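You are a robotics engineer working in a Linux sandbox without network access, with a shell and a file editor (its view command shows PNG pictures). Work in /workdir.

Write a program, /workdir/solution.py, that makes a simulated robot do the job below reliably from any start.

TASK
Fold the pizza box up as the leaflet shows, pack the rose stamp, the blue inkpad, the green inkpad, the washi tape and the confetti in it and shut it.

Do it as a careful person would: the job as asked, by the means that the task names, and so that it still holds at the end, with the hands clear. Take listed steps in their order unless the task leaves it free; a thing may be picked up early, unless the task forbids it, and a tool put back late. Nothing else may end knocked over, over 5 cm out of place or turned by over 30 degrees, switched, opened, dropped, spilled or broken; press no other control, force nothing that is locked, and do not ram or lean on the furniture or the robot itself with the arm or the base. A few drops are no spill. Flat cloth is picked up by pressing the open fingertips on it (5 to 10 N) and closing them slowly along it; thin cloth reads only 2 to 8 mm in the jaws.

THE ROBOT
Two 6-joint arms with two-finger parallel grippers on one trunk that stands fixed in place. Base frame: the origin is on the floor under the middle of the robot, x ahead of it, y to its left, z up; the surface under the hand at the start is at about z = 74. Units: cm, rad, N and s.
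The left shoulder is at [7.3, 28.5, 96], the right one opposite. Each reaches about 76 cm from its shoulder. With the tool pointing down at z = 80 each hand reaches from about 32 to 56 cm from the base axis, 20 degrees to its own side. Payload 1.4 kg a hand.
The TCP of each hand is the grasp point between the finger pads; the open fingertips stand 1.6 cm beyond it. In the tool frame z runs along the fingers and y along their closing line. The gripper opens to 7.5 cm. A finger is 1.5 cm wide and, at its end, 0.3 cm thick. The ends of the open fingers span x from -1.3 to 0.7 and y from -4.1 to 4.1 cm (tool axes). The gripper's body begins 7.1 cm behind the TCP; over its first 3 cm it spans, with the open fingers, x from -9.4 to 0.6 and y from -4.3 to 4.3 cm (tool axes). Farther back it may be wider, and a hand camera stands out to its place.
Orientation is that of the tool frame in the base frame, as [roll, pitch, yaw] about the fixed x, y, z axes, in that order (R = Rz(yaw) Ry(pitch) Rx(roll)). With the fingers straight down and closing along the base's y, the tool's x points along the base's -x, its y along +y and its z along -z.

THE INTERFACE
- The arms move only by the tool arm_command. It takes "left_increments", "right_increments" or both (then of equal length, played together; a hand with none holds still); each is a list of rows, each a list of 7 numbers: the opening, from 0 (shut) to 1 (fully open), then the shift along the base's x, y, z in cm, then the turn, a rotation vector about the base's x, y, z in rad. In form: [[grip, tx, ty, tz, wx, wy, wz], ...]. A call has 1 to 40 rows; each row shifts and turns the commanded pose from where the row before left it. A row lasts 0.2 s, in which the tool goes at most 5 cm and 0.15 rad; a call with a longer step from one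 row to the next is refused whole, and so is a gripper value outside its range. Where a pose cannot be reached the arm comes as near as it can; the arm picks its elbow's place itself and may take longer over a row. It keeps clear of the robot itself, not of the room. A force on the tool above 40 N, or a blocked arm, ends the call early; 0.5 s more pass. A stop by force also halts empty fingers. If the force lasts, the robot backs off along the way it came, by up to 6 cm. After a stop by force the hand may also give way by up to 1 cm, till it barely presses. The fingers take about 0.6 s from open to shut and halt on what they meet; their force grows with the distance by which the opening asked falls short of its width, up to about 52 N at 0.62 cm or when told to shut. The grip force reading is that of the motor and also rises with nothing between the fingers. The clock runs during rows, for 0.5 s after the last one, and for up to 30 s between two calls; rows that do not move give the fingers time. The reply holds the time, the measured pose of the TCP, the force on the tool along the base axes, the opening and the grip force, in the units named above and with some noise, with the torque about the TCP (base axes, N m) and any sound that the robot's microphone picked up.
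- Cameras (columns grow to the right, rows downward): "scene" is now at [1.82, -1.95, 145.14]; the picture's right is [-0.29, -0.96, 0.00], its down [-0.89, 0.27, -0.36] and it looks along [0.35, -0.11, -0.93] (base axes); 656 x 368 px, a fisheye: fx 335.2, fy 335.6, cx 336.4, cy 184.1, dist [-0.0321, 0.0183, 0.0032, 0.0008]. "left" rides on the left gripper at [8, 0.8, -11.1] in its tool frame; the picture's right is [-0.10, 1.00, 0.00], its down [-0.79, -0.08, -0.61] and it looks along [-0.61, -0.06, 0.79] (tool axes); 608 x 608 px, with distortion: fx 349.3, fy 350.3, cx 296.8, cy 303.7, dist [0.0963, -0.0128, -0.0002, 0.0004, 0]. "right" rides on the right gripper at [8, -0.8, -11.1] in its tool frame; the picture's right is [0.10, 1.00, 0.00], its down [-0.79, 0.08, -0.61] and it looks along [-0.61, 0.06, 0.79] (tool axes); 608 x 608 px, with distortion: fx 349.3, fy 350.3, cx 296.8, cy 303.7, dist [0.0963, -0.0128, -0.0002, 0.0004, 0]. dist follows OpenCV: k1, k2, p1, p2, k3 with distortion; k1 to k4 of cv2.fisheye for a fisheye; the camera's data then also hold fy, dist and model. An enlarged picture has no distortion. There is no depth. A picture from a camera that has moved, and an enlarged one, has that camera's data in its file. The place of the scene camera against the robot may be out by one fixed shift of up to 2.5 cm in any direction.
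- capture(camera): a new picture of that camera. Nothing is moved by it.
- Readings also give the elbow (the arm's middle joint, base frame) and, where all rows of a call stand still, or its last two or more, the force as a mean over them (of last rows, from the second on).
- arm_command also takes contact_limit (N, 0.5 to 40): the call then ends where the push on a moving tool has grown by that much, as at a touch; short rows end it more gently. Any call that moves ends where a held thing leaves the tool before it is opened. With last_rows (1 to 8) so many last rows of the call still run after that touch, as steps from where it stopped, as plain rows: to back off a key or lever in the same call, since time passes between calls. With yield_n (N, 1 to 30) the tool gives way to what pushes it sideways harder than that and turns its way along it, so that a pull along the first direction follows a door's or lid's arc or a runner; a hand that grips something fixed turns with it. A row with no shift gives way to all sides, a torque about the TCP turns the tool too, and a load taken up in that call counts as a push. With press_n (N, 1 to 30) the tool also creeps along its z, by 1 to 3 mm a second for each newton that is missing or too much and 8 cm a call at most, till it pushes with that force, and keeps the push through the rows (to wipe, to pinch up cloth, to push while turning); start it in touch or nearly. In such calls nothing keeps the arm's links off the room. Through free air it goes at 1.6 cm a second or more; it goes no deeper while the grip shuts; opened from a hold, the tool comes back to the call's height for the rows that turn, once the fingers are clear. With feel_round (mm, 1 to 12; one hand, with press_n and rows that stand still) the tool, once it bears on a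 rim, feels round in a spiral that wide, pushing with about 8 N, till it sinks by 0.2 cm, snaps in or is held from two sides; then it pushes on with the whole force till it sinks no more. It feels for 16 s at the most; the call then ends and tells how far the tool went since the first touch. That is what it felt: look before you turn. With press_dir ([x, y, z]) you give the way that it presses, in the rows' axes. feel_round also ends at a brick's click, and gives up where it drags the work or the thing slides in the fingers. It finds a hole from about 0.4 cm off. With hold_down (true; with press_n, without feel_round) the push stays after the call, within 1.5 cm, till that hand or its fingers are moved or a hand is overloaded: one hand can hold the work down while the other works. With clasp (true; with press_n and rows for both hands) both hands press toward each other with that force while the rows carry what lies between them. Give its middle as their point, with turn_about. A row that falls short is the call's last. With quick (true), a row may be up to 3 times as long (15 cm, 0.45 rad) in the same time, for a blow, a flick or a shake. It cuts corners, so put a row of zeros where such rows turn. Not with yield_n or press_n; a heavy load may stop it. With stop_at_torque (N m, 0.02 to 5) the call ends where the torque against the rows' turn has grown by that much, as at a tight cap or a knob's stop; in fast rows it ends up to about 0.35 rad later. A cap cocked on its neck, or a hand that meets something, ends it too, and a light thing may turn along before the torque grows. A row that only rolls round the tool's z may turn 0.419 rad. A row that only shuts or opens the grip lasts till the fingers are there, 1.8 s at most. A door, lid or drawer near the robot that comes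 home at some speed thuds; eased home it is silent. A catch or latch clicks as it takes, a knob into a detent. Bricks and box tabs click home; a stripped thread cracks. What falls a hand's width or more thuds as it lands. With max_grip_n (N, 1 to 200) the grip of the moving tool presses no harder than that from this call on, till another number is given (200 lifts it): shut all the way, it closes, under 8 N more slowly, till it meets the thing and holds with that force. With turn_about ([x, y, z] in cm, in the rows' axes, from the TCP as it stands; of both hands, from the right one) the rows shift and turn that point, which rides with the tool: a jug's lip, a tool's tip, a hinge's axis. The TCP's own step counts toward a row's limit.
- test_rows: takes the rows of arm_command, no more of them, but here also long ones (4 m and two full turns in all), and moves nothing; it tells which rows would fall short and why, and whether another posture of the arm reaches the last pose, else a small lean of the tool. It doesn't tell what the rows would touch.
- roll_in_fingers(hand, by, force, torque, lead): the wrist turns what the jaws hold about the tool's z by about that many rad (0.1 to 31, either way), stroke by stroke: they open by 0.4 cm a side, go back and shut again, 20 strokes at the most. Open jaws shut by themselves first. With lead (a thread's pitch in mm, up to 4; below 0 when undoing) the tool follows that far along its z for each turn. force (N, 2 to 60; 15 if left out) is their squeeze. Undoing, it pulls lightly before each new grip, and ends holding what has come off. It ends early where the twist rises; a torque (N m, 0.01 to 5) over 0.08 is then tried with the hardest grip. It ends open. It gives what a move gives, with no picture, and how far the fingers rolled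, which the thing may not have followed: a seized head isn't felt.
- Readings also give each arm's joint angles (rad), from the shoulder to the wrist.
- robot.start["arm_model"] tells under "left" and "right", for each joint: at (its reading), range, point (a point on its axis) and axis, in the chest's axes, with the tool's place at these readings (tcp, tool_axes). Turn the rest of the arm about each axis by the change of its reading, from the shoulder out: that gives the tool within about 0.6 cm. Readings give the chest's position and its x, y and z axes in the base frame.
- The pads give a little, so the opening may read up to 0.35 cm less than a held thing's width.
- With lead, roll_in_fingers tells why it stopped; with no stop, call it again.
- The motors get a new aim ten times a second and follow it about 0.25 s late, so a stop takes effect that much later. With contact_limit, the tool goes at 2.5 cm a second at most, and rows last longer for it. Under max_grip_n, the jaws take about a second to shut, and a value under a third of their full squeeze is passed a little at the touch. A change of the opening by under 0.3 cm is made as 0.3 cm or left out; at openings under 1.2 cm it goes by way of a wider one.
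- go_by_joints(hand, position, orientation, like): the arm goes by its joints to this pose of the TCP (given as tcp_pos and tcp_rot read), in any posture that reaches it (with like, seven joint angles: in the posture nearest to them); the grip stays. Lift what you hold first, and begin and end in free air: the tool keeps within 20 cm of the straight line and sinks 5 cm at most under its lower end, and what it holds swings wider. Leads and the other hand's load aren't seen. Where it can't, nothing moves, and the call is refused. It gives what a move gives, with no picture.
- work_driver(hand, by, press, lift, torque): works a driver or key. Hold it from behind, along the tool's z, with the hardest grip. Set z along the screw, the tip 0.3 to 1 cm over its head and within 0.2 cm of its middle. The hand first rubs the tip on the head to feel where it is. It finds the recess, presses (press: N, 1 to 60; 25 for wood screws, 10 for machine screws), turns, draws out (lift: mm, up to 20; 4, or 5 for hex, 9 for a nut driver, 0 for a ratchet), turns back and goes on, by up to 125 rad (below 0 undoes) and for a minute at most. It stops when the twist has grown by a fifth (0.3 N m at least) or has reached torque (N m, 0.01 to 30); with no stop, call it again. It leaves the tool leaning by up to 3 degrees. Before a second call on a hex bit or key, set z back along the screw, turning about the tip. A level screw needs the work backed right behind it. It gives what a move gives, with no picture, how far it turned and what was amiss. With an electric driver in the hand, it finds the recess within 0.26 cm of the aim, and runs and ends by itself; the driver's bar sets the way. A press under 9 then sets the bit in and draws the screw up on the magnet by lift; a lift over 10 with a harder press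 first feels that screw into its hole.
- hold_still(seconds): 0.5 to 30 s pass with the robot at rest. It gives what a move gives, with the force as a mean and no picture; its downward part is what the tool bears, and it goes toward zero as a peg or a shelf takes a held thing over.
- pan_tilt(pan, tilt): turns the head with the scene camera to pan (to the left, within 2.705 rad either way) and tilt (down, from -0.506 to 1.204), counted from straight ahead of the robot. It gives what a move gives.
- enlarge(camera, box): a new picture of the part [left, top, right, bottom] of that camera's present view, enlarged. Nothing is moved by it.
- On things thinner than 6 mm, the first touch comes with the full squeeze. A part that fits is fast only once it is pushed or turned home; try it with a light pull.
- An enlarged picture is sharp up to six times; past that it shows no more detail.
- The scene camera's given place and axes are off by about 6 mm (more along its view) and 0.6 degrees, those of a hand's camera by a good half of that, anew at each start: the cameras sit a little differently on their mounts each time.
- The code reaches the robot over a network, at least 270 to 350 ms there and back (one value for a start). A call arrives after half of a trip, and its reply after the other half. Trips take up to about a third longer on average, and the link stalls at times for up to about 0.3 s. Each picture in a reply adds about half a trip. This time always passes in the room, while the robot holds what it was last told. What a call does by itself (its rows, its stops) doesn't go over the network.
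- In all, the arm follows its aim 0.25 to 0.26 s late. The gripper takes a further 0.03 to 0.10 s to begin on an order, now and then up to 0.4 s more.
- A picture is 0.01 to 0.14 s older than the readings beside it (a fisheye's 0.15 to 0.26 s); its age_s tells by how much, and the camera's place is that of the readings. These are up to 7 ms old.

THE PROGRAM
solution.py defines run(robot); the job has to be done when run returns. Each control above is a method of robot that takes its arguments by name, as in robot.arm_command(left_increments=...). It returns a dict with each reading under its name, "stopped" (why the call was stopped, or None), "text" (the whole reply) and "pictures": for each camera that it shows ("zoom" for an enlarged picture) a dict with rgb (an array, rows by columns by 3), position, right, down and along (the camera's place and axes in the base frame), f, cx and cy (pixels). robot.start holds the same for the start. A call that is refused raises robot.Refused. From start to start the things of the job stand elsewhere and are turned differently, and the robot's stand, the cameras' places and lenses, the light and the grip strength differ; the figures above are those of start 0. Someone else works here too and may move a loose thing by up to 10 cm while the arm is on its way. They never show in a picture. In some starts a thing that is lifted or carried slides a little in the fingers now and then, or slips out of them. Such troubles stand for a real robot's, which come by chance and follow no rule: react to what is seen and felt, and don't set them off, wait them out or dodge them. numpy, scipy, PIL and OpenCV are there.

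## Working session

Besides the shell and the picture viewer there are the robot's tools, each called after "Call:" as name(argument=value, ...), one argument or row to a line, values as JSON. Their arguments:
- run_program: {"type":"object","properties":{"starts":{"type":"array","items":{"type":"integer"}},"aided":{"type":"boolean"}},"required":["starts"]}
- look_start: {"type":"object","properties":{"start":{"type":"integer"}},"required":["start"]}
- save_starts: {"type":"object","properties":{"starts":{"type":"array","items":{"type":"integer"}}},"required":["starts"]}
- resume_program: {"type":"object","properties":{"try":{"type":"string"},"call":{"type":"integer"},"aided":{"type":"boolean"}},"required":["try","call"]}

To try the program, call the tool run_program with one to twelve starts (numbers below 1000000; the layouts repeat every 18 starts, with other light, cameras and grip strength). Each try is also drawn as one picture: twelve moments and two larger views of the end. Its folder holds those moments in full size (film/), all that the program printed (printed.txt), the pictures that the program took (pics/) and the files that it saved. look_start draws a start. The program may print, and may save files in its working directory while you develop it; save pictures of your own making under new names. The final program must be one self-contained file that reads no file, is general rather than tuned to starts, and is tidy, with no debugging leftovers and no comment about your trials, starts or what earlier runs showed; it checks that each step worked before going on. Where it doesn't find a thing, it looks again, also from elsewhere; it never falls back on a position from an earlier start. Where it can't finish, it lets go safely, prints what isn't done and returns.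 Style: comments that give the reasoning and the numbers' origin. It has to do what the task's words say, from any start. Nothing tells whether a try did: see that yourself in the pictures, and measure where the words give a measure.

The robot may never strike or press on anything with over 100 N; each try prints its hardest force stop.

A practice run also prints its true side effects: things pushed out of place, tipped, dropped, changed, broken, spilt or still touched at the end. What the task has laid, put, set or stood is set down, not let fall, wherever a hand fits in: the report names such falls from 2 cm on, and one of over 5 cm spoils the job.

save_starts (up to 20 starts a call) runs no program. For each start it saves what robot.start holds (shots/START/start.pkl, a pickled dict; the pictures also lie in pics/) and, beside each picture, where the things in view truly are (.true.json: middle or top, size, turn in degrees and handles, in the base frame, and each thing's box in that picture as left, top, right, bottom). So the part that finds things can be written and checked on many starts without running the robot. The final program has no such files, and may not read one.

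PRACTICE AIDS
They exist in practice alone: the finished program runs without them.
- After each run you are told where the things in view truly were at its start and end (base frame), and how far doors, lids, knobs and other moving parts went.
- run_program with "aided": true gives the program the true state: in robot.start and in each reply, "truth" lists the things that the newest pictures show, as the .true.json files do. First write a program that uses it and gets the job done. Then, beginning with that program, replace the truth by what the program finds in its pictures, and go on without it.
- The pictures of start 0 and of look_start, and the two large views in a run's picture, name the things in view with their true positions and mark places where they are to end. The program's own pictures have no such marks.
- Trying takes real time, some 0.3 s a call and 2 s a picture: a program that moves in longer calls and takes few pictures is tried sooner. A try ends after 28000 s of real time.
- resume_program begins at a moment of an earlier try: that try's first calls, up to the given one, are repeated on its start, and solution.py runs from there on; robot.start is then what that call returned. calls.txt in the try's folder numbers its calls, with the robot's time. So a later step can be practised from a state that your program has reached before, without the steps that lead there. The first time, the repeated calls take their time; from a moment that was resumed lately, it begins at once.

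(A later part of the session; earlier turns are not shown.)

```bash
cd /workdir && wc -l src/*.py && cat src/a_base.py src/b_box.py
```

```text
  179 src/a_base.py
  122 src/b_box.py
  261 src/c_vision.py
  209 src/d_belief.py
  221 src/e_arms.py
  112 src/f_eyes.py
   72 src/g_section.py
  267 src/h_crease.py
  262 src/i_tray.py
  122 src/j_lid.py
 1827 total
import math
import re
from collections import namedtuple
from functools import lru_cache

import cv2
import numpy as np
from scipy import ndimage
from scipy.spatial import ConvexHull, cKDTree
from scipy.spatial.transform import Rotation

UP = np.array([0.0, 0.0, 1.0])
HANDS = ("left", "right")
TABLE = 74.0
TRAY_FLOOR, TRAY_RIM = 0.4, 1.2  # heights over the table
OPEN = 7.5  # the jaws' full opening
TIP = 1.6  # from the TCP to the fingers' ends


class Trouble(Exception):
    """A step did not go as planned; the caller backs off, looks and tries again."""


class Lost(Trouble):
    """The box is not where it was believed to be."""


class GiveUp(Exception):
    """A step has used up its tries."""


# ---------------------------------------------------------------- geometry

def unit(v):
    v = np.asarray(v, float)
    return v / np.maximum(np.linalg.norm(v, axis=-1, keepdims=True), 1e-12)


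def cross(a, b):
    return np.array([a[1] * b[2] - a[2] * b[1], a[2] * b[0] - a[0] * b[2], a[0] * b[1] - a[1] * b[0]])


def dots(a, b):
    return (a * b).sum(-1)


def sin(degrees):
    return math.sin(math.radians(degrees))


def cos(degrees):
    return math.cos(math.radians(degrees))


def turn(vector):
    """Rotation matrix of a rotation vector."""
    return cv2.Rodrigues(np.asarray(vector, float))[0]


def turn_of(matrix):
    """Rotation vector of a rotation matrix."""
    return Rotation.from_matrix(matrix).as_rotvec()


def angle_about(axis, a, b):
    """The angle (rad) about an axis that takes direction a to direction b."""
    return math.atan2(axis @ cross(a, b), a @ b - (axis @ a) * (axis @ b))


def axes(z, x):
    """Tool axes with the fingers along z and the camera side as near to x as can be."""
    z = unit(z)
    x = unit(np.asarray(x, float) - z * np.dot(x, z))
    return np.column_stack([x, cross(z, x), z])


def corners(xs, ys, zs):
    return np.array([(x, y, z) for x in xs for y in ys for z in zs], float)


def hand_parts(gap):
    """Convex parts of a hand in tool axes, from the fingers' ends: two fingers, housing, wrist, camera.

    The sizes are those of the robot's description; the fingers' taper (2.6 cm thick and 7.5 cm
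    deep at their root, straight on the camera's side) is as the hand cameras show it."""
    parts = [np.vstack([corners((-0.7, 0.5), (s * gap / 2, s * (gap / 2 + 0.3)), (0,)),
                        corners((-6.8, 0.7), (s * gap / 2, s * (gap / 2 + 2.6)), (-7.9,))]) for s in (-1, 1)]
    half = max(4.6, gap / 2 + 2.6)
    return parts + [corners((-9.4, 1.0), (-half, half), (-7.9, -12.0)), corners((-8.0, -0.5), (-3.5, 3.5), (-12.0, -23.0)),
                    corners((1.0, 10.5), (-2.2, 2.2), (-11.5, -15.5))]


@lru_cache(maxsize=None)
def hand_faces(gap):
    return [ConvexHull(part).equations for part in hand_parts(gap)]


def clearance(tip, R, gap, points):
    """About how far a hand is from the nearest of these points; negative if one is inside it."""
    local = (points - tip) @ R
    return min((local @ faces[:, :3].T + faces[:, 3]).max(1).min() for faces in hand_faces(round(gap * 2) / 2))


def hand_points(tip, R, gap):
    """Points on a hand's parts: their corners and the thirds between them."""
    return tip + np.vstack([((2 * part[:, None] + part) / 3).reshape(-1, 3) for part in hand_parts(gap)]) @ R.T


class Chain:
    """Kinematics of one arm, from robot.start["arm_model"], for the point between the fingers' ends."""

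    # Link masses (kg) of a light arm of this size; they only shape the sag that Belief learns.
    MASS = np.array([0.15, 1.24, 0.85, 0.46, 0.35, 0.55])

    def __init__(self, start, hand):
        model = start["arm_model"][hand]
        used = [i for i, (low, high) in enumerate(model["range"]) if high > low]
        chest, chest_axes = np.array(start["chest position"], float), np.array(start["chest axes"], float)
        self.at = np.array(model["at"])[used]
        self.low, self.high = np.array(model["range"])[used].T
        self.points = np.array(model["point"])[used] @ chest_axes + chest
        self.dirs = unit(np.array(model["axis"])[used] @ chest_axes)
        u, _, vt = np.linalg.svd((np.array(model["tool_axes"]) @ chest_axes).T)
        self.tool = u @ vt
        self.tip = np.array(model["tcp"]) @ chest_axes + chest + TIP * self.tool[:, 2]
        p, a = self.points, self.dirs
        self.wrist = p[5] + a[5] * ((p[4] - p[5]) @ a[5])  # where the last two axes meet
        self.upper, self.fore = p[2] - p[1], p[3] - p[2]
        self.bend = angle_about(a[2], self.upper, self.fore)
        self.handed = np.sign(a[4] @ cross(a[3], a[5]))
        self.low[2] = self.at[2] - self.bend + 0.15  # short of the stretched elbow, which is singular

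    def forward(self, q):
        """The tip, the tool axes, and each joint's point and axis at the joint angles q."""
        R, t = np.eye(3), np.zeros(3)
        points, dirs = np.empty((6, 3)), np.empty((6, 3))
        for i in range(6):
            points[i], dirs[i] = R @ self.points[i] + t, R @ self.dirs[i]
            step = turn(dirs[i] * (q[i] - self.at[i]))
            R, t = step @ R, step @ (t - points[i]) + points[i]
        return R @ self.tip + t, R @ self.tool, points, dirs

    def inverse(self, tip, R):
        """Joint angles (elbow up) for a pose; they lie beyond the ranges where it can't be reached.

        The wrist lies in the plane of the three pitch joints, which fixes the first joint; the
        tool's axis then fixes the wrist's joints, and the law of cosines the elbow."""
        p, a = self.points, self.dirs
        change = R @ self.tool.T
        wrist = tip + change @ (self.wrist - self.tip)
        swing = angle_about(a[0], self.wrist - p[0], wrist - p[0])
        back = turn(-swing * a[0])
        wrist, change = p[0] + back @ (wrist - p[0]), back @ change
        roll_axis = change @ a[5]
        pitch = angle_about(a[3], a[4], self.handed * cross(a[3], roll_axis))
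        pitched = turn(pitch * a[3])
        yaw = angle_about(a[4], a[5], pitched.T @ roll_axis)
        x = self.tool[:, 0]
        roll = angle_about(a[5], x, turn(-yaw * a[4]) @ pitched.T @ change @ x)
        span = wrist + pitched @ (p[3] - self.wrist) - p[1]
        upper, fore = self.upper @ self.upper, self.fore @ self.fore
        cosine = (span @ span - upper - fore) / (2 * math.sqrt(upper * fore))
        elbow = (math.acos(max(cosine, -1)) if cosine < 1 else 1 - cosine) - self.bend
        shoulder = angle_about(a[1], self.upper + turn(elbow * a[2]) @ self.fore, span)
        q = self.at + [swing, shoulder, elbow, pitch - shoulder - elbow, yaw, roll]
        middle = (self.low + self.high) / 2
        return middle + (q - middle + math.pi) % (2 * math.pi) - math.pi

    def room(self, q):
        """How far (rad) the nearest joint is from the end of its range; negative beyond it."""
        return float(np.minimum(q - self.low, self.high - q).min())

    def weight(self, q):
        """The torque (N m) of the arm's own weight on each joint."""
        _, R, p, a = self.forward(q)
        middles = np.vstack([p[0], (p[1:5] + p[2:6]) / 2, p[5] + 3 * R[:, 2]])
        return np.array([a[i] @ cross(self.MASS[i:] @ (middles[i:] - p[i]), -0.0981 * UP) for i in range(6)])


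# ---------------------------------------------------------------- the blank

# The blank, in its own frame: u across (right side at +u), v from the front wall toward the lid,
# origin under the middle of the bottom. Each panel: parent, a point on its crease, the crease's
# axis (a positive angle folds it up and in) and its outline as it lies flat.
CARD = 0.16
RIM_STEP = 0.5  # between the points by which an outline is compared with a picture


def _both(half):
    return half + [(-u, v) for u, v in reversed(half)]


def _panels():
    panels = {
        "bottom": (None, None, None, _both([(8.13, -7.06), (8.13, 7.06)])),
        "front": ("bottom", (0, -7.06), (-1, 0), _both([(8.2, -12.3), (8.2, -7.06)])),
        "top": ("front", (0, -12.23), (-1, 0), _both([(7.9, -12.81), (7.9, -12.23)])),
        "inner": ("top", (0, -12.81), (-1, 0), _both(
            [(2.7, -17.9), (2.95, -18.17), (6.05, -18.17), (6.3, -17.9), (7.6, -17.9), (7.88, -12.81)])),
        "back": ("bottom", (0, 7.06), (1, 0), _both([(8.15, 7.06), (8.15, 12.3)])),
        "lid": ("back", (0, 12.2), (1, 0), _both([(7.78, 12.2), (7.78, 25.5)])),
        "flap": ("lid", (0, 25.4), (1, 0), _both([(7.3, 25.4), (6.1, 29.95)])),
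    }
    for s, name in ((-1, "L"), (1, "R")):
        def mirrored(points):
            return [(s * u, v) for u, v in points][::s]
        panels["side" + name] = ("bottom", (s * 8.13, 0), (0, -s), mirrored(
            [(8.13, -6.88), (13.3, -6.88), (13.3, 6.88), (8.13, 6.88)]))
        ear = [(8.4, 6.78), (13.15, 6.78), (13.15, 10.75), (12.15, 12.75), (8.4, 12.75)]
        panels["earB" + name] = ("side" + name, (0, 6.78), (1, 0), mirrored(ear))
        panels["earF" + name] = ("side" + name, (0, -6.78), (-1, 0), mirrored([(u, -v) for u, v in ear[::-1]]))
        panels["wing" + name] = ("lid", (s * 7.66, 0), (0, -s), mirrored(
            [(7.66, 12.85), (8.55, 13.0), (9.45, 13.55), (10.35, 14.5), (11.25, 15.85), (12.15, 17.6),
             (12.15, 23.3), (7.66, 25.0)]))
    return panels


PANELS = _panels()
NAMES = list(PANELS)
INDEX = {name: k for k, name in enumerate(NAMES)}
OUTLINES = [np.array(PANELS[name][3], np.float32) for name in NAMES]


def _carried():
    """CARRIED[k, j]: panel k turns with the crease of panel j."""
    carried = np.zeros((len(NAMES), len(NAMES)))
    for k, name in enumerate(NAMES[1:], 1):
        carried[k] = carried[INDEX[PANELS[name][0]]]
        carried[k, k] = 1
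    return carried


def _sides(outline):
    """Each side of an anticlockwise outline: its start, its run and its outward direction."""
    run = np.roll(outline, -1, 0) - outline
    return outline, run, unit(run[:, ::-1] * (1, -1))


def _rim():
    """Points along all outlines: panel, place, outward direction, and whether the edge is a cut one."""
    rim = []
    for k, name in enumerate(NAMES):
        kin = [OUTLINES[INDEX[n]] for n in NAMES if PANELS[n][0] == name or n == PANELS[name][0]]
        for start, run, out in zip(*_sides(OUTLINES[k])):
            count = int(np.linalg.norm(run) / RIM_STEP)
            for point in start + run * (np.arange(count)[:, None] + 0.5) / max(count, 1):
                cut = all(cv2.pointPolygonTest(o, tuple(point + 0.1 * out), False) < 0 for o in kin)
                rim.append((k, [*point, CARD / 2], [*out, 0.0], cut))
    return [np.array(column) for column in zip(*rim)]


CARRIED = _carried()
HULLS = [_sides(cv2.convexHull(outline)[:, 0]) for outline in OUTLINES]
RIM_PANEL, RIM_POINT, RIM_OUT, RIM_CUT = _rim()
PIVOTS = np.array([[*(PANELS[name][1] or (0, 0)), CARD / 2] for name in NAMES])
CREASES = np.array([[*(PANELS[name][2] or (0, 0)), 0.0] for name in NAMES])


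class Shape:
    """The blank at a place (x, y, yaw in rad) with its creases at given angles (degrees, as NAMES).

    R[k] and t[k] take the flat points of panel k to the base frame."""

    def __init__(self, place, angles):
        self.R, self.t = np.empty((len(NAMES), 3, 3)), np.empty((len(NAMES), 3))
        self.R[0], self.t[0] = turn(place[2] * UP), (place[0], place[1], TABLE)
        for k, name in enumerate(NAMES[1:], 1):
            parent = INDEX[PANELS[name][0]]
            fold = turn(math.radians(angles[k]) * CREASES[k])
            self.R[k] = self.R[parent] @ fold
            self.t[k] = self.R[parent] @ (PIVOTS[k] - fold @ PIVOTS[k]) + self.t[parent]

    def outline(self, k):
        return np.c_[OUTLINES[k], np.full(len(OUTLINES[k]), CARD / 2)] @ self.R[k].T + self.t[k]

    def rim(self):
        """The rim's points, with their outward directions and their panels' normals."""
        R = self.R[RIM_PANEL]
        return (np.einsum("nij,nj->ni", R, RIM_POINT) + self.t[RIM_PANEL],
                np.einsum("nij,nj->ni", R, RIM_OUT), R[:, :, 2])

    def points(self):
        """Points all over the card: the rim, and the rim drawn in toward each panel's middle."""
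        rim = self.rim()[0]
        middles = np.array([self.outline(k).mean(0) for k in range(len(NAMES))])[RIM_PANEL]
        return np.vstack([rim[::2], ((rim + middles) / 2)[::4]])

    def hits(self, eye, points):
        """For each line of sight and panel, how far behind the point it meets that panel (inf: nowhere)."""
        rays = points - eye
        length = np.linalg.norm(rays, axis=1)
        behind = np.full((len(points), len(NAMES)), np.inf)
        for k, (start, _, out) in enumerate(HULLS):
            origin, local = (eye - self.t[k]) @ self.R[k], rays @ self.R[k]
            share = (CARD / 2 - origin[2]) / np.where(np.abs(local[:, 2]) < 1e-6, 1e-6, local[:, 2])
            spot = origin[:2] + share[:, None] * local[:, :2]
            inside = (share > 0) & (spot @ out.T <= dots(start, out)).all(1)
            behind[inside, k] = ((share - 1) * length)[inside]
        return behind
```

```bash
cd /workdir && cat src/e_arms.py src/g_section.py
```

```text
# ---------------------------------------------------------------- moving the arms

# Where the middle of the fingers' ends is to be, with the force (N) and moment (N cm) to give there.
Pose = namedtuple("Pose", "tip R gap force moment", defaults=(np.zeros(3), np.zeros(3)))
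Posture = namedtuple("Posture", "q gap")

# The robot's own platform ends 16 cm ahead, 12 to 15 cm over the table; the arms stand on it.
BODY = np.vstack([corners((8, 12, 16), np.arange(-42, 43, 2), (86, 89)),
                  corners((6, 11), (-35, -30, -25, 25, 30, 35), (92, 96, 100))])
NOTHING = np.array([[0.0, 0.0, -100.0]])  # a point that is in no hand's way


def raised(pose, height):
    """The same pose, higher up and with no push."""
    return Pose(pose.tip + height * UP, pose.R, pose.gap)


def other(hand):
    return HANDS[1 - HANDS.index(hand)]


class Arms:
    """Moves the hands to true poses. The joints are springs, so a push is asked for by aiming past it."""

    STIFFNESS = np.array([80.0, 80.0, 80.0, 10.0, 10.0, 10.0])  # N m a rad, from pressing on the table
    FRICTION = np.array([2.3, 6.0, 3.5, 4.0, 4.0, 4.5]) * 1e-3  # rad that each joint trails its aim

    def __init__(self, robot):
        self.robot = robot
        self.chains = {hand: Chain(robot.start, hand) for hand in HANDS}
        self.belief = Belief(self.chains)
        self.clutter = np.empty((0, 3))  # points on the leaflet, the tray and all else on the table
        self.heard = ""
        self.carrying = False
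        self.posture = {}
        self.read(robot.start)
        self.gap = {hand: min(OPEN, self.posture[hand].gap) for hand in HANDS}
        self.bias = {hand: np.zeros(6) for hand in HANDS}
        self.aim, self.sent, self.slip = {}, {}, {}
        self.start_over()

    def read(self, reply):
        self.reply = reply
        for hand in HANDS:
            R = Rotation.from_euler("xyz", reply[hand + "_tcp_rot"]).as_matrix()
            q = self.chains[hand].inverse(np.array(reply[hand + "_tcp_pos"]) + TIP * R[:, 2], R)
            self.posture[hand] = Posture(q, reply[hand + "_finger_gap"])
        self.heard += "".join(line for line in reply["text"].splitlines() if line.startswith("heard"))

    def start_over(self):
        """At the start and after a stop, the commanded pose is the measured one."""
        for hand in HANDS:
            self.aim[hand] = self.sent[hand] = self.posture[hand].q
            self.slip[hand] = np.zeros(6)

    def pose(self, hand):
        tip, R, _, _ = self.belief.arm(hand, self.posture[hand].q)
        return Pose(tip, R, self.gap[hand])

    def trim(self, hand):
        """With the hand at rest in free air, take out part of its lag; all of it, if that is no mere friction."""
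        lag = self.aim[hand] - self.posture[hand].q
        self.bias[hand] = self.bias[hand] + np.where(np.abs(lag) > 0.025, 0.8, 0.3) * lag

    def joints(self, hand, pose):
        """The joint angles to aim at for a true pose and push."""
        chain = self.chains[hand]
        true = chain.inverse(pose.tip, pose.R)
        q = true - self.belief.joint_error(hand, true - self.belief.joint_error(hand, true))
        _, _, points, dirs = chain.forward(true)
        torque = (np.cross(dirs, pose.tip - points) @ pose.force + dirs @ pose.moment) / 100
        return q + torque * (1 / self.STIFFNESS + Belief.SAG)

    def ease(self, hand, poses, avoid=NOTHING):
        """How comfortably the hand takes all these poses: the least room (rad) in a joint's range,
        with 10 cm of space round the hand counting as one rad."""
        least = np.inf
        for pose in poses:
            near = self.clutter[np.abs(self.clutter - pose.tip).max(1) < 20]
            bulk = pose.tip + np.vstack(hand_parts(pose.gap)[2:]) @ pose.R.T
            space = min(clearance(*pose[:3], BODY) - 1, clearance(*pose[:3], np.vstack([near, avoid])),
                        bulk[:, 2].min() - TABLE)
            least = min(least, self.chains[hand].room(self.joints(hand, pose)), space / 10)
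            if least < -0.3:
                break
        return least

    def choose(self, hand, options, poses_for, avoid=NOTHING, enough=0.1):
        """The first option whose poses the hand takes with ease, or else about as well as any other's."""
        tried = []
        for option in options:
            tried.append((self.ease(hand, poses_for(option), avoid), option))
            if tried[-1][0] > enough:
                break
        best = max(ease for ease, _ in tried)
        self.last_ease, option = next(pair for pair in tried if pair[0] >= best - 0.025)
        return option

    def between(self, hand, q0, q1, step):
        """Postures from q0 to q1 that keep a row to this many cm and under the 0.15 rad allowed."""
        count = 1
        while True:
            qs = q0 + (q1 - q0) * np.linspace(0, 1, count + 1)[:, None]
            poses = [self.chains[hand].forward(q)[:2] for q in qs]
            worst = max(max(np.linalg.norm(b[0] - a[0]) / step, np.linalg.norm(turn_of(b[1] @ a[1].T)) / 0.125)
                        for a, b in zip(poses, poses[1:]))
            if worst <= 1:
                return qs[1:]
            count = max(count + 1, int(count * worst))

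    def track(self, hand, poses, step, start=None):
        """Postures, one a row, through these poses. A pose a little out of reach is come near to."""
        chain = self.chains[hand]
        track = [start or Posture(self.aim[hand], self.gap[hand])]
        for pose in poses:
            q = self.joints(hand, pose)
            if chain.room(q) < -0.15:
                raise Trouble(f"the {hand} hand can't reach {np.round(pose.tip, 1)}")
            qs = self.between(hand, track[-1].q, np.clip(q, chain.low + 0.03, chain.high - 0.03), step)
            track += map(Posture, qs, np.linspace(track[-1].gap, pose.gap, len(qs) + 1)[1:])
        return track[1:]

    def row(self, hand, posture):
        """The row that takes a hand on to a posture. Each joint is aimed ahead by its friction."""
        chain = self.chains[hand]
        self.slip[hand] = np.clip(self.slip[hand] + (posture.q - self.aim[hand]) / 0.005, -1, 1)
        q = np.clip(posture.q + self.slip[hand] * self.FRICTION + self.bias[hand], chain.low + 0.01, chain.high - 0.01)
        tip0, R0, _, _ = chain.forward(self.sent[hand])
        while True:
            tip, R, _, _ = chain.forward(q)
            shift, spin = tip - tip0 - TIP * (R[:, 2] - R0[:, 2]), turn_of(R @ R0.T)
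            if np.linalg.norm(shift) < 4.95 and np.linalg.norm(spin) < 0.149:
                break
            q = q + 0.1 * (self.sent[hand] - q)  # too long after a new trim or a stop; the next row catches up
        self.aim[hand], self.sent[hand], self.gap[hand] = posture.q, q, posture.gap
        return [float(x) for x in (np.clip(posture.gap / OPEN, 0, 1), *shift, *spin)]

    def play(self, tracks, hold=0, squeeze=None):
        """Run one track a hand, then stand for some rows.

        Card that slides along both pads makes the robot stop as if it had lost a load. Unless
        a hand does carry something, both go on from there."""
        count, done = max(map(len, tracks.values())) + hold, 0
        options = {} if squeeze is None else {"max_grip_n": squeeze}
        while done < count:
            batch = range(done, min(done + 40, count))
            rows = {hand + "_increments": [self.row(hand, track[min(i, len(track) - 1)]) for i in batch]
                    for hand, track in tracks.items()}
            try:
                self.read(self.robot.arm_command(**rows, **options))
                stop = self.reply["stopped"] or ("out of reach" if "out of reach" in self.reply["text"] else "")
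            except self.robot.Refused as refusal:
                stop = str(refusal)
            done = batch.stop
            if stop:
                tracks = {hand: tracks.get(hand, [Posture(self.aim[hand], self.gap[hand])]) for hand in HANDS}
                self.start_over()
                slid = re.search(r"row (\d+).*held thing left", stop)
                if self.carrying or not slid:
                    raise Trouble(stop)
                done, count = batch.start + int(slid[1]) - 1, count + 1

    def move(self, hand, *poses, step=4.0, hold=0, squeeze=None):
        self.play({hand: self.track(hand, poses, step)}, hold, squeeze)

    def grip(self, hand, gap, squeeze, hold=4):
        """Work the jaws alone; they take about a second under a set squeeze."""
        self.play({hand: [Posture(self.aim[hand], gap)]}, hold, squeeze)
        return self.posture[hand].gap

    def route(self, hand, goal, things):
        """A track to a pose that keeps clear of these points, the table, the body and the other hand.

        It is the straight one in the joints if that will do, else one that rises or draws back
        first and comes down or in at the end. Nearness at either end can't be helped."""
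        here = self.pose(hand)
        partner = self.pose(other(hand))
        points = np.vstack([things, BODY, hand_points(*partner[:3])])

        def space(tip, R, gap):
            return min(clearance(tip, R, gap, points), hand_points(tip, R, gap)[:, 2].min() - TABLE)

        def ways(pose):
            return [[]] + [[Pose(pose.tip + length * way, pose.R, pose.gap)] for length in (4, 8, 13)
                           for way in (UP, -pose.R[:, 2])]

        ends = [(pose.tip, space(*pose[:3])) for pose in (here, goal)]
        vias = [a + b for a in ways(here) for b in ways(goal)]
        vias.sort(key=lambda via: sum(np.linalg.norm(b.tip - a.tip) for a, b in zip([here] + via, via + [goal])))
        home = self.lookout(hand, here.gap)
        vias += [a + [home] + b for a in ways(here)[3:] for b in ways(goal)[3:]]
        best = -np.inf, None
        for via in vias:
            if via and self.ease(hand, via) < 0:
                continue
            track = self.track(hand, via + [goal], 4.2)
            margin = np.inf
            for q, gap in track:
                tip, R, _, _ = self.belief.arm(hand, q)
                wanted = min(2.0, *(near - 0.3 + 0.15 * np.linalg.norm(tip - end) for end, near in ends))
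                margin = min(margin, space(tip, R, gap) - wanted)
                if margin < best[0]:
                    break
            best = max(best, (margin, track), key=lambda pair: pair[0])
            if margin >= 0:
                break
        return best[1]

    @staticmethod
    def lookout(hand, gap):
        """A pose high up in front of the arm, from which everything else can be reached."""
        s = 1 if hand == "left" else -1
        return Pose(np.array([34.0, 26.0 * s, 99.0]), axes((0.35, 0, -1), (-1, 0, 0)), gap)

    @staticmethod
    def parking(hand):
        """A pose out to the side, where the arm hides nothing of the work from the head's camera."""
        s = 1 if hand == "left" else -1
        return Pose(np.array([24.0, 50.0 * s, 98.0]), axes((0.15, 0.15 * s, -1), (-0.7, -0.7 * s, 0)), OPEN)


# ---------------------------------------------------------------- poses at a crease

WIDE = 7.4  # the opening used for work, just short of the jaws' stop

# For each crease that is worked on: its middle, the way to the card's middle, and the panel's width.
SECTIONS = {
    "sideL": ((-8.13, 0), (1, 0), 5.17), "sideR": ((8.13, 0), (-1, 0), 5.17),
    "wingL": ((-7.66, 20.4), (1, 0), 4.49), "wingR": ((7.66, 20.4), (-1, 0), 4.49),
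    "flap": ((0, 25.4), (0, -1), 4.55), "front": ((0, -7.06), (0, 1), 5.17), "back": ((0, 7.06), (0, -1), 5.14),
}


def ray(angle):
    """In a section: the way along a panel that is folded up by this angle."""
    return np.array([-cos(angle), sin(angle)])


def face(angle):
    """In a section: the way that such a panel's inner face looks."""
    return np.array([sin(angle), cos(angle)])


def along_panels(*panels, off=0.0):
    """In a section: the end of a chain of (length, crease angle), off the last panel to its inner side."""
    point, total = np.array([0, CARD / 2]), 0.0
    for length, angle in panels:
        total += angle
        point = point + length * ray(total)
    return point + off * face(total)


def in_box(place, u, v, z=0.0):
    return (place[0], place[1], TABLE) + turn(place[2] * UP) @ (u, v, z)


class Section:
    """The upright plane across a crease, in which a fold is planned: x runs inward from the crease, z up.

    The jaws close within that plane, with an inner and an outer finger. The hand's camera points
    to one side along the crease; the hand may lean that way, and work off the crease's middle."""

    def __init__(self, place, name, side=1, lean=0.0, shift=0.0):
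        middle, inward, self.width = SECTIONS[name]
        self.plane = np.array([turn(place[2] * UP) @ (*inward, 0), UP])
        self.along = side * cross(UP, self.plane[0])
        self.origin = in_box(place, *middle) + shift * self.along
        self.lean = lean
        self.at = lambda place: Section(place, name, side, lean, shift)

    def jaws(self, tilt, gap, inner=None, outer=None, on_inner=(0, 0), on_outer=(0, 0), shut=False):
        """The pose with one finger's end at a given point and the hand tilted inward by so many
        degrees, each finger pushing with a given force. Shut, the jaws squeeze what keeps that gap."""
        half = face(90 + tilt) * gap / 2
        middle = inner - half if outer is None else outer + half
        down = -ray(90 + tilt) @ self.plane
        tip = self.origin + middle @ self.plane - 0.5 * abs(sin(self.lean)) * down  # its corner leads
        R = axes(cos(self.lean) * down - sin(self.lean) * self.along, self.along)
        a, b = on_inner @ self.plane, on_outer @ self.plane
        return Pose(tip, R, 0.0 if shut else gap, a + b, cross(half @ self.plane, a - b))

    def span(self, inner, outer, **pushes):
        """The pose with the two fingers' ends at these points."""
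        x, z = np.subtract(inner, outer)
        return self.jaws(-math.degrees(math.atan2(z, x)), min(math.hypot(x, z), WIDE), inner=inner, **pushes)

    def fingers(self, pose, gap):
        """Where the inner and the outer finger's end are in a pose."""
        x, z = -self.plane @ pose.R[:, 2]
        middle, half = self.plane @ (pose.tip - self.origin), face(90 + math.degrees(math.atan2(x, z))) * gap / 2
        return middle + half, middle - half
```

```bash
cd /workdir && cat src/h_crease.py src/j_lid.py
```

```text
# ---------------------------------------------------------------- breaking creases

class Creaser(Eyes):
    """Slides the box about, and breaks the creases of panels that lie flat on the table.

    The card springs back: folded to an angle, it stays at about 0.6 of it less 7 degrees. So a
    panel that is to stand upright has to be folded nearly flat onto its neighbour first."""

    def approach(self, hand, name, strokes, styles, height=6.0, avoid=NOTHING):
        """Choose the style (side, lean, shift, and what else the strokes take) in which the hand works
        at a crease most easily, hover over the first stroke and look. Gives the section as now seen."""
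        def section(style):
            return Section(self.belief.place, name, *style[:3])

        def poses(style):
            first, *rest = strokes(section(style), *style[3:])
            return [raised(first, height), first, *rest]

        style = self.choose(hand, styles, poses, avoid)
        self.note("style", name, style, self.last_ease)
        self.hover(hand, lambda: poses(style)[0])
        return (section(style), *style[3:])

    def hover(self, hand, pose_now):
        """Go to a pose that depends on the box's place, and look; again if that showed it elsewhere."""
        for _ in range(3):
            self.travel(hand, pose_now(), squeeze=40)
            self.look(hand)
            if np.linalg.norm(pose_now().tip - self.pose(hand).tip) < 1.5:
                return
        raise Trouble(f"the {hand} hand doesn't get over its work")

    def land(self, hand, pose):
        """Come down gently on the card or table, learn its height from the touch, then press in full."""
        share = 4 / np.linalg.norm(pose.force)
        self.move(hand, raised(pose, 1.2), step=2)
        self.move(hand, pose._replace(force=share * pose.force, moment=share * pose.moment), step=0.4, hold=1)
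        tip = self.pose(hand).tip
        self.note("touch", tip - pose.tip)
        if abs(tip[2] - pose.tip[2]) > 0.9:
            raise Trouble(f"the {hand} hand met no surface where it should have")
        self.belief.touch(hand, self.posture[hand].q, tip, pose.tip[2])
        self.move(hand, pose, hold=1)

    def take_off(self, hand, pose, height=7.0):
        """Ease off a pressing pose before rising, so that nothing is dragged along."""
        self.move(hand, raised(pose, 0.6), raised(pose, height), step=3)

    def misfit(self, places, best_x):
        """How badly the box, as it is now folded, would lie at each of these places (x, y, yaw).

        By the arms' joint ranges, both hands take all their poses with its middle near (40, 15) and
        the lid straight to the left. But its low parts, and the finger that has yet to get at the
        edge of each flat panel, must be clear of the other things; and it must not tip off the table."""
        belief = self.belief
        card = Shape((0, 0, 0), belief.angles).points()
        needs = [card[card[:, 2] < TABLE + 3, :2], [(0, -11)]]
        for name, (middle, inward, width) in SECTIONS.items():
            if belief.angle(name) < 18 and name != "back":
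                finger = middle - np.array(inward) * (13.7 if name == "front" else width + 1.5)
                needs.append([finger + off * np.array(inward[::-1]) for off in (-2, 2)])

        def field_at(field, points):
            c, s = np.cos(places[:, 2:]), np.sin(places[:, 2:])
            u, v = np.transpose(points)
            return Table.lookup(field, np.stack([places[:, :1] + c * u - s * v, places[:, 1:2] + s * u + c * v], -1)).min(1)

        crowded = np.maximum(1.0 - field_at(self.table.free, np.vstack(needs)), 0)
        hanging = np.maximum(1.0 - field_at(self.table.inside, [(-8.1, -7), (-8.1, 25), (0, -20)]), 0)
        off = (places - (best_x, 15, -0.03)) / (1.2, 3.0, 0.06)
        return dots(off, off) + (6 * crowded) ** 2 + (3 * hanging) ** 2

    def carry(self, name, goal):
        """Take a raised side wall between the jaws and draw the box to another place (x, y, yaw)."""
        def strokes(cut, depth, tilt):
            return [self.astride(cut.at(place), 90 + tilt, tilt, CARD, depth, shut=True)
                    for place in np.linspace(self.belief.place, goal, 4)]

        tilts = (-20, -12, -8) if self.belief.angle(name) < 48 else (-12, -20, 0)
        cut, depth, tilt, _ = self.take_edge(name, strokes, self.styles(*zip(tilts, tilts)))
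        poses = strokes(cut, depth, tilt)
        self.belief.loosen(3, 10)
        self.move("left", *[raised(pose, 0.3) for pose in poses], poses[-1], step=1.5, hold=1)
        self.belief.put_box(goal)
        self.belief.expect(name, max(self.belief.angle(name), 40), 8)
        self.release(cut.at(goal), tilt, depth)

    def settle(self, best_x=40.0):
        """Move the box to the best place for the work, unless it lies nearly as well already
        or has no wall yet to be taken by."""
        belief = self.belief
        places = corners(np.arange(35, 44, 0.5), np.arange(10, 33, 0.75), np.arange(-0.2, 0.15, 0.04))
        for _ in range(2):
            misfit = self.misfit(np.vstack([belief.place, places]), best_x)
            goal = places[misfit[1:].argmin()]
            walls = [name for name in self.sides_by_reach(min(belief.place[0], goal[0])) if belief.angle(name) >= 18]
            if not walls or misfit[0] < misfit.min() + 4 or (np.abs(goal - belief.place) < (0.7, 0.7, 0.05)).all():
                return
            self.note("settle", belief.place, misfit[0], goal, misfit.min())
            self.carry(walls[0], goal)
            self.inspect()

    @staticmethod
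    def sides_by_reach(x):
        """The two side walls of a box this far ahead, the handier one first."""
        return ("sideL", "sideR") if x > 38 else ("sideR", "sideL")

    @staticmethod
    def styles(*extras):
        """Ways to hold the hand at a crease, the plainest first; extras are tried at each of them."""
        return [(side, lean, 0.0, *extra) for extra in extras or [()] for lean in (0, 12, -12, 24, -24) for side in (1, -1)]

    def lift(self, name):
        """Raise a flat panel's edge a little. One finger pins the card at the crease, the other
        closes on the panel's cut edge, and the hand tilts about the pinning finger."""
        def strokes(cut, tilt):
            return [cut.jaws(-1.7, WIDE, inner=(1.3, CARD), on_inner=(0, -12), on_outer=(0, -6)),
                    cut.jaws(tilt, 4.5, inner=(0, CARD), on_inner=(0, -10))]

        styles = sorted(self.styles((40,), (33,), (27,)), key=lambda style: abs(style[1]) > 20)
        cut, tilt = self.approach("left", name, strokes, styles)
        self.land("left", strokes(cut, tilt)[0])
        gap = self.grip("left", 0, 12, hold=5)
        self.note("lift", gap, cut.fingers(self.pose("left"), gap), tilt, cut.lean)
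        self.belief.expect(name, max(self.belief.angle(name), 0.4 * tilt), 7)
        self.belief.loosen(0.5, 2)
        if gap < 3:
            raise Trouble("the finger slid over the card's edge")
        x = cut.fingers(self.pose("left"), gap)[0][0]
        # The jaws go on closing, by up to a centimetre, as the edge creeps up the pad.
        self.move("left", *[cut.jaws(t, gap, inner=(x, CARD), on_inner=(0, t / 8 - 15))._replace(gap=gap - 1.1)
                            for t in np.linspace(0, tilt, 5)])
        self.note("lifted", self.posture["left"].gap)
        self.move("left", cut.jaws(tilt, gap, inner=(x, CARD), on_inner=(0, -4)), hold=2)
        self.move("left", cut.jaws(tilt, gap, inner=(x, CARD + 1)), cut.jaws(tilt, WIDE, inner=(x, 2)),
                  cut.jaws(tilt / 2, WIDE, inner=(x, 7)), squeeze=40)

    @staticmethod
    def astride(cut, angle, tilt, gap, depth, back=0.0, shut=False):
        """The outer finger reaches this far past the edge of a panel at an angle, and stands back from it."""
        x, z = along_panels((cut.width, angle)) - depth * ray(90 + tilt) - back * face(90 + tilt)
        return cut.jaws(tilt, gap, outer=(x, max(z, 0.25)), shut=shut)

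    def take_edge(self, name, strokes_after, styles, avoid=NOTHING):
        """Take a panel whose edge is off the table between the jaws. They lean outward, so that
        the outer finger gets under the edge and the panel stands up as they shut."""
        def depth(cut, tilt):
            return np.clip((cut.width * sin(self.belief.angle(name)) - 0.3) / cos(tilt), 1.2, 2.0)

        def strokes(cut, tilt, *more):
            return [self.astride(cut, self.belief.angle(name), tilt, 6, depth(cut, tilt), 1),
                    *strokes_after(cut, depth(cut, tilt), *more)]

        cut, tilt, *more = self.approach("left", name, strokes, styles, 5, avoid)
        angle, deep = self.belief.angle(name), depth(cut, tilt)
        between = min(angle - tilt, 80)  # the angle between the panel and the pads

        def gap(between):
            return deep * cos(between) / sin(between) + 0.2

        self.move("left", self.astride(cut, angle, tilt, 6, -0.5, 1), self.astride(cut, angle, tilt, 6, deep, 1),
                  self.astride(cut, angle, tilt, min(gap(between) + 1, 6), deep, 0.4), step=1.5)
        closing = [self.astride(cut, b + tilt, tilt, gap(b), deep) for b in np.linspace(between, 62, 4) if between < 62]
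        self.move("left", *closing, self.astride(cut, 78 + tilt, tilt, 0.5, deep, shut=True),
                  self.astride(cut, 90 + tilt, tilt, CARD, deep, shut=True), step=1, hold=3)
        self.belief.loosen(0.7, 3)
        self.note("pinch", self.posture["left"].gap, tilt, more, cut.lean)
        if not 0.07 < self.posture["left"].gap < 0.5:
            raise Trouble("the jaws missed the card")
        return (cut, deep, tilt, *more)

    def release(self, cut, tilt, depth):
        """Open the jaws round a panel that they hold, and draw them off it."""
        self.move("left", self.astride(cut, 90 + tilt, tilt, 3.4, depth, 1.9), hold=2)
        self.move("left", self.astride(cut, 90 + tilt, tilt, 3.4, depth - 5, 1.9))
        self.belief.loosen(1, 4)

    def bend(self, name):
        """Take a raised panel by its edge and fold it some 35 degrees past upright."""
        def strokes(cut, depth, tilt):
            return [self.astride(cut, 90 + tilt, tilt, CARD, depth)]

        styles = self.styles((-20, 38), (-12, 38), (-20, 32), (-12, 32), (-8, 27))
        cut, depth, start, tilt = self.take_edge(name, strokes, styles)
        self.move("left", *[self.astride(cut, 90 + t, t, CARD, depth, shut=True) for t in np.linspace(start, tilt, 7)[1:]])
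        self.note("bent")
        self.belief.expect(name, 0.6 * (90 + tilt) - 12, 8)
        # Let go of while bent, the card would shove the box away.
        self.move("left", *[self.astride(cut, 90 + t, t, CARD, depth, shut=True) for t in np.linspace(tilt, start, 5)[1:]])
        self.release(cut, start, depth)

    def nip(self, name, angle, force):
        """Fold a standing panel nearly flat. The inner finger pins the card just beyond where the
        panel's edge will come down, and the outer one closes in and presses the panel over."""
        def reach(cut):
            return float(np.clip(WIDE - 0.6 - cut.width * cos(self.belief.angle(name)), 3.0, cut.width + 0.1))

        def pressing(cut, pin, angle, push):
            outer = along_panels((0.57 * pin, angle), off=-CARD / 2)
            push = push * face(angle)
            return cut.span((pin, 0.3), outer, on_inner=(-push[0], -14 - push[1]), on_outer=push)

        def opened(cut, pin, tilt):
            return cut.jaws(tilt, WIDE - (tilt - 8) / 10 * pin / 5, inner=(pin, 0.2), on_inner=(0, -14))

        def strokes(cut):
            return [opened(cut, reach(cut), 8), pressing(cut, reach(cut), 120, 0)]

        cut, = self.approach("left", name, strokes, self.styles(), height=7)
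        pin = reach(cut)
        angle = min(angle, 165 - 10 * (cut.width - pin))  # else the edge would meet the inner finger
        self.land("left", opened(cut, pin, 8))
        way = [opened(cut, pin, tilt) for tilt in (8, 14, 21, 27)] + [pressing(cut, pin, 120, 0), pressing(cut, pin, 138, 1)]
        self.move("left", *way[1:], pressing(cut, pin, angle - 8, force / 2), hold=1)
        self.move("left", pressing(cut, pin, angle, force), hold=2)
        self.note("nip", pin, angle, force, cut.lean)
        self.belief.expect(name, 0.6 * angle - 10, 7)
        self.move("left", pressing(cut, pin, 150, 0), *way[::-1])
        self.take_off("left", way[0])
        self.belief.loosen(0.5, 2)

    def crease(self, name, least, over):
        """Work on a panel till it stands by itself at the least angle, folding it over to another.

        The hand leans outward at times, so near panels need room before the robot, and far ones reach."""
        nips = 0
        for _ in range(14):
            angle = self.belief.angle(name)
            self.note("angle", name, angle)
            if angle >= least - 3 * max(nips - 1, 0):
                return
            try:
                self.settle(38 if name.endswith("R") else 40)
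                if angle < 18:
                    self.lift(name)
                elif angle < 48:
                    self.bend(name)
                else:
                    self.nip(name, over + 3 * nips, 5 + nips)
                    nips += 1
            except Trouble as trouble:
                self.belief.expect(name, self.belief.angle(name), 20)
                self.recover(trouble)
            self.inspect()
        raise GiveUp(f"the crease of the {name} doesn't hold")

    def let_go(self):
        """Open the jaws a little and draw the hands up from whatever they are at."""
        for hand in sorted(HANDS, key=lambda hand: -self.pose(hand).tip[2]):
            here = self.pose(hand)._replace(gap=min(WIDE, self.posture[hand].gap + 2))
            if np.linalg.norm(self.things() - here.tip, axis=1).min() < 6:
                way = (TABLE + 9 - here.tip[2]) * UP if here.tip[2] < TABLE + 6 else -4 * here.R[:, 2]
                try:
                    self.move(hand, here, hold=2, squeeze=40)
                    self.move(hand, here._replace(tip=here.tip + way), step=2)
                except Trouble as trouble:
                    print(f"while letting go: {trouble}")

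    def recover(self, trouble):
        print(f"trying again: {trouble}")
        self.belief.loosen(1, 4)
        self.let_go()

    def note(self, *what):
        pass


# ---------------------------------------------------------------- the lid

def on_lid(wall, lid, far, off=0.0):
    """In the back's section: a point this far along the lid, with the back wall and the lid at these angles."""
    return along_panels((5.14, wall), (far, lid), off=off)


def on_flap(wall, lid, flap, far, off=0.0):
    return along_panels((5.14, wall), (13.2, lid), (far, flap), off=off)


class Closer(Folder):
    """Raises the back wall and shuts the lid."""

    # Back wall, lid and the hand's tilt, up and half way down again. The flap is folded upright at
    # first; then the hand lags behind it, which keeps it clear of the other one.
    LID_WAY = ((2, 0, 5), (12, 3, 8), (28, 5, 14), (45, 6, 20), (65, 6, 25), (85, 6, 28), (65, 6, 20), (45, 6, 10))

    def raise_back(self):
        """Carry the lid up by its flap till the back wall stands; let go, it sinks back half way.

        The lid is kept taut, or its own crease would fold instead; and the tray would rather tip
        up than let the crease break, so the right hand pins its bottom."""
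        def carry(lean, wall, lid, tilt, far=2.8, gap=0.0):
            point = on_flap(wall, lid, 90 + tilt - wall - lid, far) + gap / 2 * face(90 + tilt)
            pull = 0 if gap else 1.5
            return Section(self.belief.place, "back", -1, lean).jaws(tilt, gap, inner=point, on_inner=pull * ray(wall + lid))

        def strokes(cut, depth):
            return [carry(cut.lean, *stage) for stage in self.LID_WAY[:6]]

        pinned = self.pin("right", [(0, 0), (0, 2), (-2, 0)], (-90, -110), 15, swept([carry(30, *self.LID_WAY[5])]))
        styles = [(-1, lean, 0.0, tilt) for tilt in (-25, -15) for lean in (20, 30, 10, 38)]
        cut, depth, _ = self.take_edge("flap", strokes, styles, swept([pinned]))
        self.note("raise", self.last_ease)
        for name, angle in (("back", 35), ("lid", 8), ("flap", 48)):
            self.belief.expect(name, angle, 15)
        self.move("left", *[carry(cut.lean, *stage, cut.width - depth) for stage in self.LID_WAY[:6]], step=2, hold=1)
        self.note("lid up", np.array(self.reply["left_contact_force"]))
        self.move("left", *[carry(cut.lean, *stage, cut.width - depth) for stage in self.LID_WAY[6:]], step=2)
        self.move("left", carry(cut.lean, *self.LID_WAY[-1], 3, 4.5), hold=2)
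        self.move("left", carry(cut.lean, *self.LID_WAY[-1], 8, 4.5))
        self.belief.loosen(0.5, 2)
        self.park("left")
        self.take_off("right", pinned)

    def fold_back(self):
        for _ in range(10):
            try:
                if self.belief.angle("back") > 30:
                    return
                self.settle()
                if self.belief.angle("flap") < 18:
                    self.lift("flap")
                else:
                    self.raise_back()
            except Trouble as trouble:
                self.recover(trouble)
            self.inspect()
        raise GiveUp("the back wall doesn't come up")

    @staticmethod
    def behind_lid(cut, wall, lid, stand_off=0.3):
        """The upper finger is at the middle of the lid's outside; the lower one trails."""
        return cut.jaws(np.interp(wall + lid, (50, 123), (-62, -50)), WIDE, inner=on_lid(wall, lid, 6.6, -stand_off))

    @staticmethod
    def on_top(cut, lid, force=0.0):
        """The upper finger is on the lid, and the lower one keeps the back wall upright."""
        pose = cut.span(on_lid(90, lid, 6.4, -0.3), (-0.04, 3.9))
        return pose._replace(force=-force * UP)

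    def lid_strokes(self, cut):
        wall, lid = self.belief.angle("back"), self.belief.angle("lid")
        return [self.behind_lid(cut, wall, lid, 2), self.behind_lid(cut, 90, 33), self.on_top(cut, 66), self.on_top(cut, 90)]

    def guide(self, cut, lid, flap, far, push, stand_off=0.35):
        """The right hand's shut fingers touch the outside of the flap."""
        x, z = on_flap(90, lid, flap, far, -stand_off)
        return cut.jaws(-48, 0, inner=(14.12 - x, z), on_inner=(push, 0))

    def shut_lid(self):
        """The left hand pushes the lid over from behind, while the right one holds the box.

        The flap must not be creased to a right angle, for only its spring against the inner wall
        keeps the lid down. It would land on the front wall, so the right hand tucks it in."""
        belief = self.belief
        style = self.choose("left", [(-1, lean) for lean in (15, 25, 5, 35)],
                            lambda style: self.lid_strokes(Section(belief.place, "back", *style)))
        self.note("shut", style, self.last_ease)
        front = self.hold_front(4)
        back = Section(belief.place, "back", *style)
        wall, lid = belief.angle("back"), belief.angle("lid")
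        self.travel("left", self.behind_lid(back, wall, lid, 3.5))
        way = [(max(w, wall), max(a, lid)) for w, a in ((60, 6), (80, 8), (90, 15), (90, 33))]
        for name, angle in (("back", 48), ("lid", 30)):
            belief.expect(name, angle, 20)
        self.move("left", self.behind_lid(back, wall, lid, 1), *[self.behind_lid(back, *stage) for stage in way], step=2)
        self.move("left", self.on_top(back, 50), self.on_top(back, 66), step=1, hold=1)
        self.note("half")
        self.leave_front(front)
        self.move("right", front.jaws(-48, 0, inner=(-6, 12)), front.jaws(-48, 0, inner=(-4, 14.5)), hold=1)
        self.note("off")
        lid, flap = 61, belief.angle("flap")
        self.move("right", self.guide(front, lid, flap, 3.2, 0, 1.5), step=2)
        for stage in ((lid, 70, 3.2, 0.7), (63, 85, 3.2, 1.4), (64, 98, 3.2, 2), (67, 112, 3.2, 2.5)):
            self.move("right", self.guide(front, *stage), step=1, hold=1)
            self.note("guide", stage)
        for top, tip, push in ((73, (2.06, 7.3), 2.5), (80, (1.76, 6.5), 2.3), (80, (1.16, 6.2), 2), (84, (0.56, 6.2), 1)):
            self.play({"left": self.track("left", [self.on_top(back, top, 1)], 1),
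                       "right": self.track("right", [front.jaws(-48, 0, inner=tip, on_inner=(push, 0))], 1)}, hold=1)
            self.note("tuck", top, tip)
        self.move("right", front.jaws(-48, 0, inner=(-2, 7.5)), front.jaws(-48, 0, inner=(-5, 12)), step=2)
        self.move("left", self.on_top(back, 87, 3), self.on_top(back, 90, 3), self.on_top(back, 92, 10), step=0.7, hold=2)
        self.note("pressed")
        down = self.on_top(back, 90)
        self.move("left", *[down._replace(tip=down.tip + (x, z) @ back.plane) for x, z in ((-0.7, 1.5), (-0.7, 6), (-6, 12))], step=2)
        for name, angle in (("back", 88), ("lid", 93), ("flap", 86), ("wingL", 90), ("wingR", 90)):
            belief.expect(name, angle, 5)
        belief.loosen(0.7, 2)
```

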